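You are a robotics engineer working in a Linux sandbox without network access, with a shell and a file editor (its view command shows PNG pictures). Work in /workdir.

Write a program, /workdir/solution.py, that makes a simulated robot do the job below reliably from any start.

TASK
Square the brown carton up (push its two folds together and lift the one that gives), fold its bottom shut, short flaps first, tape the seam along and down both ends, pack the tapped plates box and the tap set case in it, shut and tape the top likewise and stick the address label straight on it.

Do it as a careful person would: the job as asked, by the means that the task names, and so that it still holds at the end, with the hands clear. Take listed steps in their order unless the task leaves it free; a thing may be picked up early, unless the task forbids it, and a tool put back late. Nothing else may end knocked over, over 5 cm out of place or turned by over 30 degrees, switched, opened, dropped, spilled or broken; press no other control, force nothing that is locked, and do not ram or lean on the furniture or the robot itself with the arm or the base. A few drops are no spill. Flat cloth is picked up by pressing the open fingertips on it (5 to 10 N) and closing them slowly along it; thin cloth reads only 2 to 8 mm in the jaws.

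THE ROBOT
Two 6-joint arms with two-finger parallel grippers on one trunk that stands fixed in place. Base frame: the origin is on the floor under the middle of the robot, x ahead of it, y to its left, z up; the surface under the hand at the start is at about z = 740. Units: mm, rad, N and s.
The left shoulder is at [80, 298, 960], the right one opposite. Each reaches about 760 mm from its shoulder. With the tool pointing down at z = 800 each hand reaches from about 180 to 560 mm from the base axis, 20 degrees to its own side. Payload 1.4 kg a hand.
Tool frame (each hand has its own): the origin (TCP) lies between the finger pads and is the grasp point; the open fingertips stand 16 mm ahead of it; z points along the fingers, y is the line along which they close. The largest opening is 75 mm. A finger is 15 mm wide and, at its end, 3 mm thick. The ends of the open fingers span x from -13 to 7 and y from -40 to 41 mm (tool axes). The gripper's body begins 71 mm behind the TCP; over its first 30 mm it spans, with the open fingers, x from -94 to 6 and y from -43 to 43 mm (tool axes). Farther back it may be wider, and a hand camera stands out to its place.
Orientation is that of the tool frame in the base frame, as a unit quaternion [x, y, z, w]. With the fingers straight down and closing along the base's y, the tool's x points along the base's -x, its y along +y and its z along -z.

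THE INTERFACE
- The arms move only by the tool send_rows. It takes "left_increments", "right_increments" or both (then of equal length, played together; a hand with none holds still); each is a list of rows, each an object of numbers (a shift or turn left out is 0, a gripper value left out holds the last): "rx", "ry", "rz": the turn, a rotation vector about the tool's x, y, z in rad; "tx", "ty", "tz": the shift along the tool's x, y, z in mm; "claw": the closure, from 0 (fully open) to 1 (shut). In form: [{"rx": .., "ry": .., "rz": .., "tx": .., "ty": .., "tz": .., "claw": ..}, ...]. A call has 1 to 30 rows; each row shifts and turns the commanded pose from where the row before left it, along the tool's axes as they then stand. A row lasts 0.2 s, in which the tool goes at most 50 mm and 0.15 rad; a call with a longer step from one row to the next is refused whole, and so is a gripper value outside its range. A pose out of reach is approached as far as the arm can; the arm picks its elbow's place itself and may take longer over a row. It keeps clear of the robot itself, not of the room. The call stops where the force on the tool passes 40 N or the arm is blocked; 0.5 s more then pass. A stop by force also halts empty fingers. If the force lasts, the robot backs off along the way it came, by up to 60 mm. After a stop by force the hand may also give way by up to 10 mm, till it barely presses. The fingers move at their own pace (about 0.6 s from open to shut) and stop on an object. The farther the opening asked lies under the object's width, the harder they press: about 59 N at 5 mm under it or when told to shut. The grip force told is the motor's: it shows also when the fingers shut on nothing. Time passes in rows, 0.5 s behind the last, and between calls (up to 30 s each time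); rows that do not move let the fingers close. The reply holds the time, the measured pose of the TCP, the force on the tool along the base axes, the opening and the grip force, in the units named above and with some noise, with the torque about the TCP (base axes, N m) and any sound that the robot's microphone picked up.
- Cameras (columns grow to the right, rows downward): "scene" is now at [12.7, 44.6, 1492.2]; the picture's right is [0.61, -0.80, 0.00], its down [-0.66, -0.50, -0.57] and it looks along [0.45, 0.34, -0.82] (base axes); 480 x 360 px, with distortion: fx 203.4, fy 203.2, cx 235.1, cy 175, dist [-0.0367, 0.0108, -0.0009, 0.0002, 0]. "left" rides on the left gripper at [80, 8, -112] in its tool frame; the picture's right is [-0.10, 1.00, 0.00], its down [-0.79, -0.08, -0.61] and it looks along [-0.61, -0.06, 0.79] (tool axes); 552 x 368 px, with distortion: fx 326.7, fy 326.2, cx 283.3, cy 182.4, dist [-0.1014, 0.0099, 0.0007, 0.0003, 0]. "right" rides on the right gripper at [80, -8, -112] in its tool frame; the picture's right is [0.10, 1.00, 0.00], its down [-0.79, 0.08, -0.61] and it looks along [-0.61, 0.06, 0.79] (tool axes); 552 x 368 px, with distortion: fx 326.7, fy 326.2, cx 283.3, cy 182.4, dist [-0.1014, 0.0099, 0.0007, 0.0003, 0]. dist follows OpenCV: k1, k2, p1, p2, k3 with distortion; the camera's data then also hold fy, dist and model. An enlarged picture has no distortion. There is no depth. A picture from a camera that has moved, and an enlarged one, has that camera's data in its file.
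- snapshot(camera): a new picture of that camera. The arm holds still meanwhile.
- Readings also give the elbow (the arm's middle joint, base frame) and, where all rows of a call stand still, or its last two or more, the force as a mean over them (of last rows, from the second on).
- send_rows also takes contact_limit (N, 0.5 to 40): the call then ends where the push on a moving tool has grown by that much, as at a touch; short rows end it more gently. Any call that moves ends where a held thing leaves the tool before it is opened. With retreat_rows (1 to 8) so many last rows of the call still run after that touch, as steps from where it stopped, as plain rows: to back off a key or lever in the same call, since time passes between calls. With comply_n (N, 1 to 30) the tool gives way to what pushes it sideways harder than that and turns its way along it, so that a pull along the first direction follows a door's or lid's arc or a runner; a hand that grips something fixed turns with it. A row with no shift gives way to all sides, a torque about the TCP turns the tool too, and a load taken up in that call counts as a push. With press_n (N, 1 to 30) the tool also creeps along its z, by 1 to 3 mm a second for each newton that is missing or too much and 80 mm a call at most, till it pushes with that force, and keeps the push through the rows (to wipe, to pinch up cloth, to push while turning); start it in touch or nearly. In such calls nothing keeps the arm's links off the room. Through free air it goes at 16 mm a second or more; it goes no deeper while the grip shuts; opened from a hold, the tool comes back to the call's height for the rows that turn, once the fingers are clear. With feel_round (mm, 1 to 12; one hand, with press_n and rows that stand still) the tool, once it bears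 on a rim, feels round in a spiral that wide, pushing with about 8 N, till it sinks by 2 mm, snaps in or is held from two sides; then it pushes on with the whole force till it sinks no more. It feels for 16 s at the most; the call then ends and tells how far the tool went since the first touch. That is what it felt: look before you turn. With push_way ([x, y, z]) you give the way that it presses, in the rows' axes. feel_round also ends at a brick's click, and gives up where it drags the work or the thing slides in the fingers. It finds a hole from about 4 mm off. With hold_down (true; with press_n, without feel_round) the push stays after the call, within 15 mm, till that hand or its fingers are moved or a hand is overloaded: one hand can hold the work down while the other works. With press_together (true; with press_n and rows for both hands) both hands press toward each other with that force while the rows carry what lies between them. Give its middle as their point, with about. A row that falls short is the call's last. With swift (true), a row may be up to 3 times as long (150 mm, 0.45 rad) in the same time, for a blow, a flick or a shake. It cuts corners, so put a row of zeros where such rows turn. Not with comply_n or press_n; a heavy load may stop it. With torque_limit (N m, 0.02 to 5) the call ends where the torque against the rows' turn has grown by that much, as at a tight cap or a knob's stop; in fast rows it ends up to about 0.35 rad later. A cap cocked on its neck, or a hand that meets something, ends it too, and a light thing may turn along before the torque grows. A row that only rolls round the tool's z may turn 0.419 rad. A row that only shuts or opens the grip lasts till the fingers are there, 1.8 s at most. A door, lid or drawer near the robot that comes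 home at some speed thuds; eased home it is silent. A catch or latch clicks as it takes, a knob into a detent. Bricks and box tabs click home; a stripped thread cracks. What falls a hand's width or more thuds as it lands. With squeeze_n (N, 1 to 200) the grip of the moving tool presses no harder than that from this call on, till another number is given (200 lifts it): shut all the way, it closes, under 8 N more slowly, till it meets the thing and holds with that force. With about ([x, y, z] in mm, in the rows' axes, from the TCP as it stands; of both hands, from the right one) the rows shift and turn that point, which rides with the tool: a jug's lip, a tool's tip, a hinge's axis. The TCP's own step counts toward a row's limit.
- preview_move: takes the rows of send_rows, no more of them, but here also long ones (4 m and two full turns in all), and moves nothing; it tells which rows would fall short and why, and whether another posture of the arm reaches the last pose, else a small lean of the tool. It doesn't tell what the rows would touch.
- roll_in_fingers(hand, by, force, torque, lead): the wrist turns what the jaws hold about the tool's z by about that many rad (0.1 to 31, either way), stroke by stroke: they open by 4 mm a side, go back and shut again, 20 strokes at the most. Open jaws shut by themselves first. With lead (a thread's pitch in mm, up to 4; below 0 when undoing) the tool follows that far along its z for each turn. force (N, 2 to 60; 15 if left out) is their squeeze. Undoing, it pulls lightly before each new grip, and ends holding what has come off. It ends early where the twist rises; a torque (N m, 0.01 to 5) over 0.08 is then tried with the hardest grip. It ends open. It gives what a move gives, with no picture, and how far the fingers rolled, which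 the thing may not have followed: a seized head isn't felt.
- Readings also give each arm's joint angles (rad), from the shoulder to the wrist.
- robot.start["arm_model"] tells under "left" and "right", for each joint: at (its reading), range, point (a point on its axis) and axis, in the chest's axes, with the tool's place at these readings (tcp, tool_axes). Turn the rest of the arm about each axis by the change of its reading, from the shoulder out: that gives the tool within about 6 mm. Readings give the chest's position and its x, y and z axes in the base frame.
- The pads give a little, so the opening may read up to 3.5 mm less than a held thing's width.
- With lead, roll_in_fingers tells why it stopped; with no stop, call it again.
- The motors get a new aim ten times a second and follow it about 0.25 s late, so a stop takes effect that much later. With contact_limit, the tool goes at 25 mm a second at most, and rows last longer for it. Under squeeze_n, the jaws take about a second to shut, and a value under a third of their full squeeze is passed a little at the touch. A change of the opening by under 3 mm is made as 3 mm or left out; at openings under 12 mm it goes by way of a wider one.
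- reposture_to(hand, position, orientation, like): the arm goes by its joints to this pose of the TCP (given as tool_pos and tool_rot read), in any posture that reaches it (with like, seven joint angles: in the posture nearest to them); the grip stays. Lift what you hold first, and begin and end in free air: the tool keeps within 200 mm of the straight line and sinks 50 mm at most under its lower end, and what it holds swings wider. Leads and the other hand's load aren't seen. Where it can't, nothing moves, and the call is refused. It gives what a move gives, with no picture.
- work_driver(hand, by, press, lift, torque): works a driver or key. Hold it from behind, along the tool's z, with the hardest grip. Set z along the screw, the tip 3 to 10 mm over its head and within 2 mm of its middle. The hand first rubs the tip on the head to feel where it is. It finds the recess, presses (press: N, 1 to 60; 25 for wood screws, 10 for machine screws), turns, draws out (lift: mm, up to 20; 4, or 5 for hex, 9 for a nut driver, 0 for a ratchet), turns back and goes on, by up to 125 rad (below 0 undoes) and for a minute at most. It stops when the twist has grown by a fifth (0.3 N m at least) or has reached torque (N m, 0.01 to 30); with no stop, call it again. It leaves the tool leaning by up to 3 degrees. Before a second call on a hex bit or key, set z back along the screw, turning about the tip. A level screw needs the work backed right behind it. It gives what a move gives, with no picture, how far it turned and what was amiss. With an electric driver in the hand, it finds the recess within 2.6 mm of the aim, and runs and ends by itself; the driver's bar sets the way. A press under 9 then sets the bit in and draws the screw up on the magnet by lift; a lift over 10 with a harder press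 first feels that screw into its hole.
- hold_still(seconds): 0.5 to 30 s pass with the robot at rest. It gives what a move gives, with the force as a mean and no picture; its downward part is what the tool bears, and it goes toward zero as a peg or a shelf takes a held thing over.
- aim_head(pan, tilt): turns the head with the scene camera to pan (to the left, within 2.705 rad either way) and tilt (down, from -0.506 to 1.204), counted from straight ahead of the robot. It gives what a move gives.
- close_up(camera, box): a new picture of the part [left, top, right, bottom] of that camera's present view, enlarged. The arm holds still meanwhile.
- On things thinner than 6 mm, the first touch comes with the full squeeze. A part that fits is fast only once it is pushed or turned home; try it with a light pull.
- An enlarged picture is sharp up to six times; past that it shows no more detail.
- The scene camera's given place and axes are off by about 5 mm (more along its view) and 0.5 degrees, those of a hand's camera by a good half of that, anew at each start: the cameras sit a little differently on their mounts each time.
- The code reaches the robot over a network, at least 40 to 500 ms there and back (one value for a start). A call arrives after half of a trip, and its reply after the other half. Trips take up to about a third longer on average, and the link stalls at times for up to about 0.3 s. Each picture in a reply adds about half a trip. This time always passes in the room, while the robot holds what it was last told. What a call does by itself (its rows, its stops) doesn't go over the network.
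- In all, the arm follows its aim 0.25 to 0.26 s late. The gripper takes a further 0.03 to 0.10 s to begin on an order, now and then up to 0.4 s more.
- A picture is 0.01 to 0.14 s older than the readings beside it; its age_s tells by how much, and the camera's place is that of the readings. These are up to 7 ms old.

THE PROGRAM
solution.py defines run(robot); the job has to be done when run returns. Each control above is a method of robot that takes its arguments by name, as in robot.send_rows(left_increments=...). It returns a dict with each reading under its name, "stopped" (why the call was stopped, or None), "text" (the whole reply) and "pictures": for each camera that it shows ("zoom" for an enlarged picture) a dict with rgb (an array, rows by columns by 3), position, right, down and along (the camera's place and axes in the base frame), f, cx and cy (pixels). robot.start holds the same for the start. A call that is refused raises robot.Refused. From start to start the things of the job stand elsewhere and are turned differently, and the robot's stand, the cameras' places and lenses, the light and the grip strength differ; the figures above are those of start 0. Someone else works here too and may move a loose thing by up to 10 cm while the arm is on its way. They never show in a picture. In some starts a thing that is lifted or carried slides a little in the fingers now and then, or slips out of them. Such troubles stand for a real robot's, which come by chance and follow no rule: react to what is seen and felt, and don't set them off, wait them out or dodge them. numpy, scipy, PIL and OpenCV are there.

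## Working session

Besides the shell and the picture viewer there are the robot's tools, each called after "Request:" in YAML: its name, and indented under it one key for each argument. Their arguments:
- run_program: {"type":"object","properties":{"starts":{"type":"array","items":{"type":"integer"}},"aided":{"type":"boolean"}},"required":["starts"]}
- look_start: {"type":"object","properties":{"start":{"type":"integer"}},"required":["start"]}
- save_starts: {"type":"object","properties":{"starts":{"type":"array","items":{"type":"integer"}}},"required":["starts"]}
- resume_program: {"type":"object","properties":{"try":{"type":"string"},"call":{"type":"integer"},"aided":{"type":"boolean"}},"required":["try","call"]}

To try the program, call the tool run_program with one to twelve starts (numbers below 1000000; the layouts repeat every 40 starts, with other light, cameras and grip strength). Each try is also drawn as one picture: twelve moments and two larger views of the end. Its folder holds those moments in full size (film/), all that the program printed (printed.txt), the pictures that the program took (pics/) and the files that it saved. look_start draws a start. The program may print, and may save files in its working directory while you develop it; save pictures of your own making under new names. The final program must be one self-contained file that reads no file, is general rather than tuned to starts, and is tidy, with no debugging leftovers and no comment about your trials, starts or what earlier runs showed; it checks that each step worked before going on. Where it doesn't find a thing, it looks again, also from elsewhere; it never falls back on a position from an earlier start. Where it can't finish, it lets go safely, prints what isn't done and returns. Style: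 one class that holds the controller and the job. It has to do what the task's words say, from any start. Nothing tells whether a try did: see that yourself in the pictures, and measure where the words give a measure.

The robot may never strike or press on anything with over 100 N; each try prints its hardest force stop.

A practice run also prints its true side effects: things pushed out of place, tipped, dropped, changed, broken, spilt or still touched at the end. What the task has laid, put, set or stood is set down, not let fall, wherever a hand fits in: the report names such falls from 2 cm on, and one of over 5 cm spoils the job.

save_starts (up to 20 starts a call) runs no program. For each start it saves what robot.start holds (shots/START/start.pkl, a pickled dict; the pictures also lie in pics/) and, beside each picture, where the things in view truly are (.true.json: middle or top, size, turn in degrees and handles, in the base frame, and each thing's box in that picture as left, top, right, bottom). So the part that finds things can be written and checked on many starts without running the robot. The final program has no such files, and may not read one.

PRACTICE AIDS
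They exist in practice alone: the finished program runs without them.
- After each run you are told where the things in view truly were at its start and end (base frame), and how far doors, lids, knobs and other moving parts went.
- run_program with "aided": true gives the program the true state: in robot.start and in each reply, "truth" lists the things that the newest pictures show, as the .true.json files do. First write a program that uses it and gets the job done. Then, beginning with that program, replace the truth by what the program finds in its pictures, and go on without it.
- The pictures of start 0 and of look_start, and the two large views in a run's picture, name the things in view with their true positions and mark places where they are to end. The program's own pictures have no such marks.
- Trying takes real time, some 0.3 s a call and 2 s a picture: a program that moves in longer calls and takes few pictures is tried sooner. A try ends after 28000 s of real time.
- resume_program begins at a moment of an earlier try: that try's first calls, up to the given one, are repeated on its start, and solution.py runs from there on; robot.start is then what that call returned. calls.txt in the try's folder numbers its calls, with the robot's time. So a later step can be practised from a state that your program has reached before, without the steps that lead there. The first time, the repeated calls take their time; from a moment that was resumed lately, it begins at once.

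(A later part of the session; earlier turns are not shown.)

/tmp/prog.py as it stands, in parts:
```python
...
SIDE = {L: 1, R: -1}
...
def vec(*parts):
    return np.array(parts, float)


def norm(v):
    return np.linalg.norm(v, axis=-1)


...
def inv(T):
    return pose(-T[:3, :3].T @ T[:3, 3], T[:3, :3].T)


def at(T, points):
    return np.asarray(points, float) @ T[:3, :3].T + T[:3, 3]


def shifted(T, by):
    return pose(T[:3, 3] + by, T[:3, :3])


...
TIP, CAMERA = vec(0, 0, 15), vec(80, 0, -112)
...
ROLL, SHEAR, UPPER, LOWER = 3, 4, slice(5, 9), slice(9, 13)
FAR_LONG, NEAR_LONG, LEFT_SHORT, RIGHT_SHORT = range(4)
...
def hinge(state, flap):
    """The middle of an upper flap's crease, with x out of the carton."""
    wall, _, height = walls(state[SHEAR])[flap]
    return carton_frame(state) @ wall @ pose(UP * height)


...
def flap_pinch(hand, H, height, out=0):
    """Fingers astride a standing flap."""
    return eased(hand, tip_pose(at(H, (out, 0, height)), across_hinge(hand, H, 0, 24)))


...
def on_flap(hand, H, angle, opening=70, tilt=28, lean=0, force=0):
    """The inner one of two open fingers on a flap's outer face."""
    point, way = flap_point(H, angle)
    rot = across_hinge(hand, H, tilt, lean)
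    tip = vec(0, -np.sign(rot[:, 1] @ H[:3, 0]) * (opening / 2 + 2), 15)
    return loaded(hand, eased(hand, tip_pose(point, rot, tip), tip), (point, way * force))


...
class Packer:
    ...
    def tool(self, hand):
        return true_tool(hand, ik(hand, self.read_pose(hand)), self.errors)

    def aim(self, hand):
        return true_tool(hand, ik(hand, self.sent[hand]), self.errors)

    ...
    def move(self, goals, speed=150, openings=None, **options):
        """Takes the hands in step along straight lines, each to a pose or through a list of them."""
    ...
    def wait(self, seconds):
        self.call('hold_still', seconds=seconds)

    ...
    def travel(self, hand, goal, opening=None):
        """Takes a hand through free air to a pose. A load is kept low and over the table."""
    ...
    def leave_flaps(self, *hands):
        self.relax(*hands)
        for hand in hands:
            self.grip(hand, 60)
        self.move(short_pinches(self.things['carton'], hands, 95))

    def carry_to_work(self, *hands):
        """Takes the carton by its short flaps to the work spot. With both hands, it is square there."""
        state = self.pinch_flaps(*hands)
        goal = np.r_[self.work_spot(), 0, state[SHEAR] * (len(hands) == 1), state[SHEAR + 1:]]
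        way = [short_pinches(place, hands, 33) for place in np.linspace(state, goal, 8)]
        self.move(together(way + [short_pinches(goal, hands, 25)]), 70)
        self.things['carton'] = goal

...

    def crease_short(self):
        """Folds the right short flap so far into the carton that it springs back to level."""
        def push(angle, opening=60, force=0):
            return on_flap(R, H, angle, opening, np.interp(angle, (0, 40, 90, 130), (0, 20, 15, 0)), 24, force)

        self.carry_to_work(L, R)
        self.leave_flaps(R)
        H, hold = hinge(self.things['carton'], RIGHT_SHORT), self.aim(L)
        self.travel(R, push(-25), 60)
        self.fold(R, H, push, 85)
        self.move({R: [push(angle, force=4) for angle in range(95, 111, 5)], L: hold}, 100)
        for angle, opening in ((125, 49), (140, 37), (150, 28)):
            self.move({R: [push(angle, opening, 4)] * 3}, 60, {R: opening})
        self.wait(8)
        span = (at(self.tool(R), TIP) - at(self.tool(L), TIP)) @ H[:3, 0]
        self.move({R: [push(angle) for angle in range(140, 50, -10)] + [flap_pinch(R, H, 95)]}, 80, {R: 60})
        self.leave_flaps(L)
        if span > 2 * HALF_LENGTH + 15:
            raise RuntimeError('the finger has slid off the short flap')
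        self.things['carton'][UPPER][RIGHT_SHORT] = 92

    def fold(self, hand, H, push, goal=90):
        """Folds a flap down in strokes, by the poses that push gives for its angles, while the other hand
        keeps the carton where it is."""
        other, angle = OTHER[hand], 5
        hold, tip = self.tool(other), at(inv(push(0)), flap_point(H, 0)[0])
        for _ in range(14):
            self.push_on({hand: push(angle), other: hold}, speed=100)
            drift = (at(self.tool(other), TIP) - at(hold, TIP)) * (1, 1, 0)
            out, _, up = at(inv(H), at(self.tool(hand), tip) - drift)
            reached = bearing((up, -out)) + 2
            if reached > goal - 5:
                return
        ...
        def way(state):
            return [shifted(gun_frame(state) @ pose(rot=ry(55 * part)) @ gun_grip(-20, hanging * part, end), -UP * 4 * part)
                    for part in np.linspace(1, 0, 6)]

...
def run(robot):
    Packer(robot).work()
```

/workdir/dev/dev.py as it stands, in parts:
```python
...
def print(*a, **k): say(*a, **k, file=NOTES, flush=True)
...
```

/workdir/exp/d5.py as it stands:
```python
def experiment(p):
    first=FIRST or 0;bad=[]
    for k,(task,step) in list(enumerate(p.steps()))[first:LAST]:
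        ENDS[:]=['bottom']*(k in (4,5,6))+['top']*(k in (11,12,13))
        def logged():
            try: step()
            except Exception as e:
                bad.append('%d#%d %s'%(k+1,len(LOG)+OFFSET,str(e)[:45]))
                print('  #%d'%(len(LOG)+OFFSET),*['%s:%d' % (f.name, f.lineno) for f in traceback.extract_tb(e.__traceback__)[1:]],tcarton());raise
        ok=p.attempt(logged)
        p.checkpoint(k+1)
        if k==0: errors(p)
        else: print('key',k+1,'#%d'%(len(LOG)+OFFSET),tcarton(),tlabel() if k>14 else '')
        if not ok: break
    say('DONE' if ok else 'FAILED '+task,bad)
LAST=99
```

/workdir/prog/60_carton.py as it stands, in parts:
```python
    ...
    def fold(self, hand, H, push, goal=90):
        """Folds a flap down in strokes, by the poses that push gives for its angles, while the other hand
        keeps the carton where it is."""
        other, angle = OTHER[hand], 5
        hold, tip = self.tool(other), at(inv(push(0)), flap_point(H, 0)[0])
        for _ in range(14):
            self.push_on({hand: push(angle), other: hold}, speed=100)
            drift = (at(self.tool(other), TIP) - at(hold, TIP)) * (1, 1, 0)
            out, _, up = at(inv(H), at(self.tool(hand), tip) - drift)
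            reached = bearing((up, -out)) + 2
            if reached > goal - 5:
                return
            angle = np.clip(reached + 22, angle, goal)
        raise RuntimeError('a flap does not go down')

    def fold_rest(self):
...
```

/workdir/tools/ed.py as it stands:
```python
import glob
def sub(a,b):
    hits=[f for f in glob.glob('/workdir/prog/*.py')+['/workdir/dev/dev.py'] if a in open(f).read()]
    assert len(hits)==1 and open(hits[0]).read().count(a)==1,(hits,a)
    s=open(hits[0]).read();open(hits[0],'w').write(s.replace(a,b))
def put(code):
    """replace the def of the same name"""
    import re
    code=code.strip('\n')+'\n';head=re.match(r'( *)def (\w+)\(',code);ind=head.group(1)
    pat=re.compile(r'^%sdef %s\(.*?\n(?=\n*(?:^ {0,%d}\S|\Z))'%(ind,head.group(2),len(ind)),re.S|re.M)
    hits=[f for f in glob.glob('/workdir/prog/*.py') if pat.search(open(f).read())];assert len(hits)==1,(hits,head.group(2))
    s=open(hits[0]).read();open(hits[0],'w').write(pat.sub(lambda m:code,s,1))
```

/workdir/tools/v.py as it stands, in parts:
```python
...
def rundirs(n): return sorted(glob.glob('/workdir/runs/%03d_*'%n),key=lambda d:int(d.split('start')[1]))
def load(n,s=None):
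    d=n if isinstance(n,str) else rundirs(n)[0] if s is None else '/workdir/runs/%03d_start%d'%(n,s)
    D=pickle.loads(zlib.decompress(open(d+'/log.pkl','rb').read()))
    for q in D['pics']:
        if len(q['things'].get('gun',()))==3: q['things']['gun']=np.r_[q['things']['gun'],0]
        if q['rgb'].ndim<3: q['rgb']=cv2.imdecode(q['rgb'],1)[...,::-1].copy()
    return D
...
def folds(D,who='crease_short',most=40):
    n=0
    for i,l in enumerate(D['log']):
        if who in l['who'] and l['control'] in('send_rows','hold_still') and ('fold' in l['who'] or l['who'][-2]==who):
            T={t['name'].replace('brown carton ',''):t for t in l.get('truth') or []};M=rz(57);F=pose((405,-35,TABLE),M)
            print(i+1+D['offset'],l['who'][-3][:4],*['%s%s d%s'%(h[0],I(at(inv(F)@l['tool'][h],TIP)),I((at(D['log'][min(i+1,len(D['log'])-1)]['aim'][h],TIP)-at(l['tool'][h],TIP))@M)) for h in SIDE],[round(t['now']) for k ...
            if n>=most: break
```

```bash
cd /workdir; ls -la runs/092_start29; grep -h "key 5\|key 12" runs/092*/notes.txt; python3 - <<'E'
exec(open('tools/v.py').read())
for s in (24,29,26):
    print(s);folds(load(92,s),most=14)
E
```

```text
total 14828
drwxr-xr-x   4 agent agent     4096 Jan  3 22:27 .
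drwxr-xr-x 155 agent agent     4096 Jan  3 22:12 ..
-rw-r--r--   1 agent agent    11247 Jan  1  1970 calls.txt
drwxr-xr-x   2 agent agent     4096 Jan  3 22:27 film
-rw-r--r--   1 agent agent  1022215 Jan  1  1970 film.png
-rw-r--r--   1 agent agent 14013757 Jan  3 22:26 log.pkl
-rw-r--r--   1 agent agent     3130 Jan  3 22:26 notes.txt
drwxr-xr-x   2 agent agent    12288 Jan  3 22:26 pics
-rw-r--r--   1 agent agent      366 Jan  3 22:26 printed.txt
-rw-r--r--   1 agent agent    97098 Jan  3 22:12 solution.py
key 5 #277 [428.5 -29.5 856. ] yaw 59 tilt 90 wall [88.8] [0, -1, -1, 64] 
key 5 #284 [406. -42. 856.] yaw 56 tilt 90 wall [89.7] [0, 0, -1, 92] 
key 12 #523 [401.5 -38.5 787. ] yaw 55 tilt 90 wall [87.3] [1, 0, 0, 98] 
key 5 #279 [418.5 -37.5 856. ] yaw 57 tilt 90 wall [89.7] [0, 0, -1, 92] 
key 12 #515 [412.5 -33.5 787. ] yaw 55 tilt 90 wall [88.1] [1, 1, 1, 96] 
key 5 #265 [412. -34. 856.] yaw 59 tilt 90 wall [88.3] [0, 0, -1, 91] 
key 12 #507 [410.  -32.5 787. ] yaw 56 tilt 90 wall [87.3] [1, 0, 1, 96] 
key 5 #271 [411. -42. 856.] yaw 57 tilt 90 wall [89.1] [0, 0, -1, 90] 
key 12 #503 [403. -38. 787.] yaw 55 tilt 90 wall [87.3] [1, 0, 1, 93] 
key 5 #266 [418. -31. 856.] yaw 59 tilt 90 wall [88.4] [1, -1, -1, 56] 
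24
255 logg l[-2 99 182] d[2 3 1] r[2 -160 206] d[-2 1 1] [] [419.  -33.5 856.5] 
256 fold l[-1 102 182] d[1 0 1] r[0 -136 210] d[-2 7 2] [5] [417.  -31.5 858. ] 
257 fold l[-1 107 181] d[1 -7 2] r[4 -126 211] d[-5 15 -1] [4, 8] [414. -28. 860.] y58
258 fold l[0 109 182] d[-1 -16 3] r[4 -120 204] d[-8 20 1] [4, 12] [411.5 -25.5 858.5] 
259 fold l[1 108 182] d[-3 -25 4] r[3 -113 201] d[-9 25 3] [4, 22] [411. -26. 858.] y58
260 fold l[-1 108 181] d[-4 -33 5] r[1 -103 194] d[-9 26 4] [4, 36] [410.  -27.  858.5] 
261 fold l[0 104 182] d[-6 -38 7] r[-1 -93 186] d[-6 24 6] [53] [412.5 -29.  856. ] 
262 fold l[-2 95 183] d[-5 -33 7] r[0 -80 175] d[-6 15 2] [72] [420.5 -34.5 857. ] 
263 fold l[-2 94 183] d[-5 -28 5] r[4 -79 170] d[-10 6 -11] [75, 4] [422.5 -32.5 856.5] 
264 fold l[-3 94 183] d[-4 -22 4] r[6 -81 166] d[-13 -2 -18] [76, 7] [424.  -31.5 857. ] 
265 fold l[-3 95 182] d[-3 -18 3] r[5 -82 165] d[-13 -11 -22] [75, 7] [423.5 -31.  856.5] 
266 fold l[-2 95 183] d[-3 -13 2] r[4 -84 163] d[-13 -18 -23] [76, 8] [424. -31. 857.] y61
267 fold l[-3 94 184] d[-2 -8 0] r[4 -85 162] d[-13 -23 -24] [76, 8] [424.5 -31.  857.5] 
268 fold l[-3 95 183] d[-1 -4 -1] r[3 -85 159] d[-15 -27 -25] [77, 8] [424. -31. 857.] y61
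29
248 logg l[0 99 184] d[0 3 -1] r[2 -159 208] d[-2 0 -1] [] [412.5 -34.  856. ] 
249 fold l[0 101 183] d[0 1 0] r[0 -134 211] d[-2 4 0] [4] [411.5 -33.  857.5] 
250 fold l[1 108 183] d[-1 -8 0] r[3 -123 205] d[-4 12 -1] [8] [404.  -26.5 857. ] 
251 fold l[0 108 184] d[-1 -17 0] r[2 -117 202] d[-7 18 -1] [15] [403.5 -26.5 857. ] 
252 fold l[1 108 184] d[-2 -25 1] r[2 -106 196] d[-9 20 0] [29] [403.5 -26.5 856. ] 
253 fold l[0 107 184] d[-2 -33 2] r[0 -95 188] d[-9 19 1] [44] [403. -28. 856.] y57
254 fold l[-1 89 184] d[-1 -23 3] r[-3 -83 177] d[-6 12 1] [69] [419.5 -40.5 856.5] 
255 fold l[0 87 184] d[0 -10 2] r[3 -78 170] d[-9 4 -15] [73, 6] [423.5 -39.5 856.5] 
256 fold l[-1 87 185] d[1 2 0] r[3 -79 162] d[-12 -4 -22] [74, 8] [424.5 -38.5 857. ] 
257 fold l[-1 88 186] d[2 13 -2] r[2 -81 161] d[-15 -11 -25] [75, 8] [425.5 -38.5 857.5] 
258 logg l[0 88 185] d[0 14 -2] r[3 -82 156] d[-6 -17 -21] [82, 10] [427.  -36.5 857.5] 
259 logg l[2 88 185] d[-2 14 -2] r[6 -86 151] d[-8 -15 -22] [89, 13] [428.5 -34.5 856.5] 
260 logg l[5 87 185] d[-5 15 -2] r[12 -92 147] d[-13 -13 -24] [92, 17] [432. -31. 856.] y61
261 logg l[5 86 185] d[-5 16 -2] r[15 -98 145] d[-15 -11 -26] [94, 20] [434.  -30.5 855.5] 
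26
263 logg l[0 100 182] d[0 2 1] r[3 -159 205] d[-4 0 2] [] [414. -35. 856.] y57
264 fold l[0 101 182] d[0 1 1] r[-1 -135 211] d[-2 4 2] [] [413. -35. 857.] y57
265 fold l[-1 103 181] d[1 -2 2] r[3 -123 207] d[-6 12 0] [9] [412.5 -32.  858. ] 
266 fold l[-1 110 182] d[1 -12 2] r[3 -108 199] d[-9 15 -1] [16] [405.  -27.5 856. ] 
267 fold l[1 109 182] d[0 -21 2] r[2 -95 190] d[-10 13 0] [34] [405.5 -27.5 856. ] 
268 fold l[1 106 182] d[-1 -27 3] r[0 -86 179] d[-10 8 -1] [54] [407.  -29.5 856. ] 
269 fold l[0 101 181] d[-2 -28 4] r[-2 -84 163] d[-9 5 -2] [78] [411. -34. 856.] y57
270 fold l[0 98 181] d[-2 -26 4] r[-2 -86 155] d[-7 4 -2] [87] [413. -36. 856.] y57
271 logg l[0 100 182] d[0 2 1] r[-2 -93 135] d[-1 -5 0] [120] [414.  -35.5 856. ] 
272 logg l[0 98 182] d[0 4 1] r[-1 -95 129] d[-1 -6 1] [133] [415.5 -36.5 856. ] 
273 logg l[0 97 182] d[0 5 1] r[-1 -99 122] d[0 -6 1] [145] [417.  -37.5 856. ] 
274 logg l[0 95 182] d[0 7 1] r[1 -102 118] d[-1 -7 2] [153] [418.5 -38.  856. ] 
275 logg l[0 95 182] d[0 7 1] r[1 -101 118] d[-1 -7 2] [153] [418.5 -38.  856. ] 
276 logg l[0 96 182] d[0 6 1] r[2 -101 252] d[-2 -1 1] [92] [418.5 -37.5 856.5] 
```

```bash
cd /workdir && python3 - <<'E'
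exec(open('tools/ed.py').read())
put('''
    def crease_short(self):
        """Folds the right short flap so far into the carton that it springs back to level. The left hand holds
        the other one, and so tells how far the carton gives way."""
        def given_way():
            return shifted(H, (at(self.tool(L), TIP) - at(hold, TIP)) * (1, 1, 0))

        def push(angle, opening=74, force=0):
            return on_flap(R, given_way(), angle, opening, np.interp(angle, (0, 40, 90, 130), (0, 20, 15, 0)), 24, force)

        if self.things['carton'][UPPER][RIGHT_SHORT]:
            self.carry_to_work(L)
        else:
            self.carry_to_work(L, R)
            self.leave_flaps(R)
        state = self.things['carton']
        H, hold = hinge(state, RIGHT_SHORT), self.aim(L)
        self.travel(R, push(-25), 74)
        state[UPPER][RIGHT_SHORT] = 30
        self.fold(R, H, push, 75)
        self.move({L: hold}, 100)
        self.move({R: [push(angle, force=4) for angle in range(80, 111, 5)]}, 100)
        for angle, opening in ((115, 60), (125, 49), (140, 37), (150, 28)):
            self.move({R: [push(angle, opening, 4)] * 3}, 60, {R: opening})
        self.wait(8)
        out, _, up = at(inv(given_way()) @ self.tool(R), TIP)
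        self.move({R: [push(angle, 60) for angle in range(140, 50, -10)] + [flap_pinch(R, H, 95)]}, 80, {R: 60})
        self.leave_flaps(L)
        if out > 15 or up > -25:
            raise RuntimeError('the short flap is not creased')
        state[UPPER][RIGHT_SHORT] = 92
''')
E
python3 - <<'E'
exec(open('tools/v.py').read())
for d in rundirs(87)+rundirs(90)+rundirs(92):
    D=load(d);o=[];run=[]
    for l in D['log']:
        if 'fold' in l['who']: run.append(max(norm(vec(*l[h+'_wrist_force'])) for h in SIDE))
        elif run: o.append('%d:%d/%d'%(len(run),max(run[:-1]),run[-1]));run=[]
    print(d[-11:],*o[:9])
E
```

```text
087_start49 7:5/9 6:8/7 6:9/5 7:5/9 7:8/5 7:7/5
087_start55 7:5/9 6:10/7 7:11/7 7:5/10 9:11/11 6:9/6
087_start56 7:5/11 7:9/8 7:9/8 6:5/4 7:7/5 7:7/6
087_start57 7:6/7 7:8/5 6:10/5 7:5/6 7:8/8 7:8/5
087_start58 7:7/12 6:8/6 7:8/9 7:5/7 8:8/6 9:7/5
087_start59 7:5/5 6:7/6 7:9/7 8:6/5 7:7/5 7:8/5
090_start20 7:6/6 8:36/4 6:3/3 8:38/3 6:2/11 14:37/28 6:3/3 8:35/3 6:3/2
090_start21 7:5/8 7:10/10 6:11/8 6:5/6 8:7/5 7:7/4
090_start22 7:6/10 6:7/6 7:8/7 6:5/6 7:7/5 7:7/5
090_start23 7:5/10 7:8/9 7:7/8 7:6/6 7:8/5 7:7/6
090_start24 7:5/8 6:9/10 8:13/6 7:5/13 6:9/10 7:8/6
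090_start25
092_start24 13:26/29 7:6/10 5:26/5 6:2/7 6:38/5 6:2/9 6:33/11 6:3/9 6:35/11
092_start25 7:5/4 7:6/10 7:9/7 7:9/7 6:5/7 6:5/4 6:8/4 7:8/6
092_start26 7:6/8 7:6/10 7:9/7 7:8/5 6:5/3 6:4/4 6:7/4 6:7/5
092_start27 6:6/4 7:5/11 7:10/8 6:11/9 6:6/3 7:6/9 7:9/5 6:8/6
092_start28 7:8/3 7:6/7 6:8/7 7:8/7 6:5/4 6:5/5 6:8/4 6:8/5
092_start29 9:26/27 7:6/5 8:35/4 6:3/6 7:34/4 6:3/7 7:31/4 6:3/4 7:34/3
```

```bash
cd /workdir && python3 - <<'E'
exec(open('tools/ed.py').read())
sub('''                return
            angle = np.clip(reached + 22, angle, goal)
''','''                return
            if norm(self.readings[hand + '_wrist_force']) > 21:
                break
            angle = np.clip(reached + 22, angle, goal)
''')
E
echo "FIRST=4;LAST=6" > exp/x.py; ./build -r 092_start29 4 exp/d5.py exp/x.py
```

```text
resume 092_start29 236
```

Request:
resume_program:
  try: "092_start29"
  call: 236
  aided: true

```text
start 29: the program ran to its end; ended at 551 s after 71 calls; force stops 0; side effects: none; picture: runs/093_start29/film.png
truly, at the start (base frame, mm): tapped plates box middle [445.0, 120.0, 762.0], turned -26.0 degrees; brown carton inside top [456.0, -81.0, 813.0], turned -105.0 degrees; tap set case middle [450.0, 320.0, 754.0], turned -38.0 degrees; address label middle [619.0, 197.0, 815.0], turned -75.0 degrees; brown carton front bottom flap middle [415.0, -70.0, 742.0], turned to 0.0 degrees (shut 90.0, open 0.0); brown carton back bottom flap middle [379.0, -205.0, 751.0], turned to 0.0 degrees (shut 90.0, open 0.0); brown carton left bottom flap middle [427.0, -42.0, 748.0], turned to 0.0 degrees (shut 90.0, open 0.0); brown carton right bottom flap middle [375.0, -236.0, 744.0], turned to -0.0 degrees (shut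 90.0, open 0.0); brown carton left wall middle [502.0, -62.0, 748.0], turned to 2.0 degrees (shut 90.0, open 0.0); brown carton back wall middle [458.0, -227.0, 751.0], turned to 178.0 degrees (shut 90.0, open 0.0); thick washer middle [213.0, 451.0, 774.0], turned 0.0 degrees; brown carton left top flap middle [577.0, -83.0, 748.0], turned to 0.0 degrees (shut 90.0, open 0.0); brown carton front top flap middle [572.0, -113.0, 742.0], turned to 0.0 degrees (shut 90.0, open 0.0); brown carton back top flap middle [536.0, -248.0, 751.0], turned to 0.0 degrees (shut 90.0, open 0.0); knurled thumb nut middle [213.0, 508.0, 773.0], turned 0.0 degrees; label feeder middle [644.0, 203.0, 777.0], turned -75.0 degrees
truly, at the end (base frame, mm): brown carton middle [371.0, -97.0, 856.0], turned -30.0 degrees; tapped plates box middle [362.0, 461.0, 762.0], turned 1.0 degrees; brown carton inside top [407.0, -35.0, 896.0], turned -30.0 degrees; tap set case middle [450.0, 320.0, 754.0], turned -38.0 degrees; address label middle [619.0, 197.0, 815.0], turned -75.0 degrees
truly, parts that move: brown carton front bottom flap turns from 90 (shut) to 0 (open) degrees: 0 at the start, 0 to 90 on the way, 51.1 at the end; brown carton back bottom flap turns from 90 (shut) to 0 (open) degrees: 0 at the start, 0 to 88.4 on the way, 51.5 at the end; brown carton left bottom flap turns from 90 (shut) to 0 (open) degrees: 0 at the start, -3.1 to 98.3 on the way, 88.6 at the end; brown carton right bottom flap turns from 90 (shut) to 0 (open) degrees: -0 at the start, -0.5 to 156.5 on the way, 94.3 at the end; brown carton left wall turns from 90 (shut) to 0 (open) degrees: 2 at the start, 2 to 135 on the way, 87.3 at the end; brown carton back wall turns from 90 (shut) to 0 (open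) degrees: 178 at the start, 45 to 178 on the way, 92.7 at the end; brown carton left top flap turns from 90 (shut) to 0 (open) degrees: 0 at the start, 0 to 0 on the way, 0 at the end; brown carton front top flap turns from 90 (shut) to 0 (open) degrees: 0 at the start, -0.5 to 15 on the way, 2.9 at the end
DONE []
```

```bash
cd /workdir && cat runs/093*/notes.txt; python3 - <<'E'
exec(open('tools/v.py').read())
folds(load(93),most=18)
E
./build -r 092_start24 5 exp/d5.py exp/x.py
```

```text
key 5 #264 [416. -34. 856.] yaw 58 tilt 90 wall [89.5] [1, 0, -1, 94] 
key 6 #302 [410.  -36.5 856. ] yaw 60 tilt 90 wall [87.3] [51, 52, 89, 94] 
calls 71 pics 5 cpu 2
248 logg l[1 99 184] d[-1 3 -1] r[3 -169 209] d[-2 0 -1] [] [412.5 -34.  856.5] 
249 fold l[1 102 184] d[-1 0 -1] r[1 -144 210] d[-2 4 0] [4] [410.5 -32.  857. ] 
250 fold l[1 106 183] d[-1 -7 0] r[4 -132 206] d[-5 13 -2] [10] [406.  -27.5 857. ] 
251 fold l[1 110 183] d[-1 -17 1] r[4 -117 199] d[-8 19 -1] [21] [403.  -25.5 856. ] 
252 fold l[1 107 184] d[-1 -25 2] r[1 -96 188] d[-7 17 1] [48] [404.  -27.5 857. ] 
253 fold l[1 91 184] d[-1 -17 3] r[-2 -80 170] d[-5 8 0] [74] [418.5 -38.5 856.5] 
254 logg l[0 98 184] d[0 4 -1] r[-3 -74 171] d[-4 2 -1] [72] [413.  -35.  856.5] 
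255 logg l[0 96 184] d[0 6 -1] r[-3 -98 135] d[0 -11 -2] [115] [415.5 -36.5 856.5] 
256 logg l[0 93 184] d[0 9 -1] r[-3 -99 134] d[0 -8 -2] [122] [418.5 -38.5 857. ] 
257 logg l[0 92 184] d[0 10 -1] r[-3 -102 130] d[1 -8 -1] [133] [420. -39. 857.] y57
258 logg l[0 91 184] d[0 11 -1] r[-2 -107 124] d[1 -8 -1] [149] [421.5 -40.  857. ] 
259 logg l[0 90 184] d[0 12 -1] r[-1 -110 120] d[1 -10 -1] [156] [423.  -40.5 857. ] 
260 logg l[0 90 184] d[0 12 -1] r[-1 -110 120] d[1 -10 -1] [156] [423.  -40.5 857. ] 
261 logg l[1 97 184] d[-1 5 -1] r[0 -102 253] d[0 0 0] [94] [416.  -33.5 857. ] 
resume 092_start24 277
```

Request:
resume_program:
  try: "092_start24"
  call: 277
  aided: true

```text
start 24: the program ran to its end; ended at 567 s after 76 calls; force stops 0; side effects: none; picture: runs/094_start24/film.png
truly, at the start (base frame, mm): brown carton middle [426.0, 21.0, 742.0], turned -85.0 degrees; tapped plates box middle [397.0, 213.0, 762.0], turned -55.0 degrees; brown carton inside top [387.0, 17.0, 813.0], turned -85.0 degrees; tap set case middle [535.0, 334.0, 754.0], turned 124.0 degrees; address label middle [676.0, 302.0, 815.0], turned -67.0 degrees; brown carton front bottom flap middle [345.0, 14.0, 742.0], turned to 0.0 degrees (shut 90.0, open 0.0); brown carton left bottom flap middle [346.0, 44.0, 748.0], turned to 0.0 degrees (shut 90.0, open 0.0); brown carton back bottom flap middle [357.0, -126.0, 751.0], turned to 0.0 degrees (shut 90.0, open 0.0); brown carton left wall middle [423.0, 51.0, 748.0], turned to 2.0 degrees (shut 90.0, open 0.0); brown carton back wall middle [438.0, -118.0, 751.0], turned to 178.0 degrees (shut 90.0, open 0.0); thick washer middle [263.0, 501.0, 774.0], turned 0.0 degrees; brown carton left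 top flap middle [501.0, 58.0, 748.0], turned to 0.0 degrees (shut 90.0, open 0.0); brown carton front top flap middle [507.0, 28.0, 742.0], turned to 0.0 degrees (shut 90.0, open 0.0); brown carton back top flap middle [519.0, -111.0, 751.0], turned to 0.0 degrees (shut 90.0, open 0.0); knurled thumb nut middle [263.0, 558.0, 773.0], turned 0.0 degrees; jig parts board middle [233.0, 615.0, 759.0], turned 0.0 degrees
truly, at the end (base frame, mm): brown carton middle [387.0, -99.0, 856.0], turned -28.0 degrees; tapped plates box middle [374.0, 342.0, 762.0], turned 1.0 degrees; brown carton inside top [421.0, -35.0, 896.0], turned -28.0 degrees; tap set case middle [535.0, 334.0, 754.0], turned 124.0 degrees; address label middle [676.0, 302.0, 815.0], turned -67.0 degrees
truly, parts that move: brown carton front bottom flap turns from 90 (shut) to 0 (open) degrees: 0 at the start, 0 to 90.5 on the way, 52 at the end; brown carton left bottom flap turns from 90 (shut) to 0 (open) degrees: 0 at the start, -2.2 to 101.3 on the way, 88.6 at the end; brown carton back bottom flap turns from 90 (shut) to 0 (open) degrees: 0 at the start, -1.2 to 90.3 on the way, 52.7 at the end; brown carton left wall turns from 90 (shut) to 0 (open) degrees: 2 at the start, 2 to 135 on the way, 87.3 at the end; brown carton back wall turns from 90 (shut) to 0 (open) degrees: 178 at the start, 45 to 178 on the way, 92.7 at the end; brown carton left top flap turns from 90 (shut) to 0 (open) degrees: 0 at the start, 0 to 0 on the way, 0 at the end; brown carton front top flap turns from 90 (shut) to 0 (open) degrees: 0 at the start, -17.2 to 4.5 on the way, 0 at the end; brown carton back top flap turns from 90 (shut) to 0 (open) degrees: 0 at the start, 0 to 20.1 on the way, 9 at the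 end
DONE []
```

```bash
cd /workdir && cat runs/094*/notes.txt
```

```text
  there? carton scene False [12.4  3.2  1.5] 0.80 pic 0
  there? carton scene True [ 0.1  2.  -2. ] 0.82 pic 2
key 5 #306 [426.5 -26.  856. ] yaw 61 tilt 90 wall [87.1] [0, -1, 0, 105] 
  there? carton scene True [-0.8  4.8 -2.5] 0.85 pic 7
key 6 #348 [424. -37. 856.] yaw 62 tilt 90 wall [87.3] [52, 53, 89, 96] 
calls 76 pics 10 cpu 3
```

```bash
cd /workdir && ./build exp/d5.py && cp -r prog dev/prog_095
```

```text
(no output)
```

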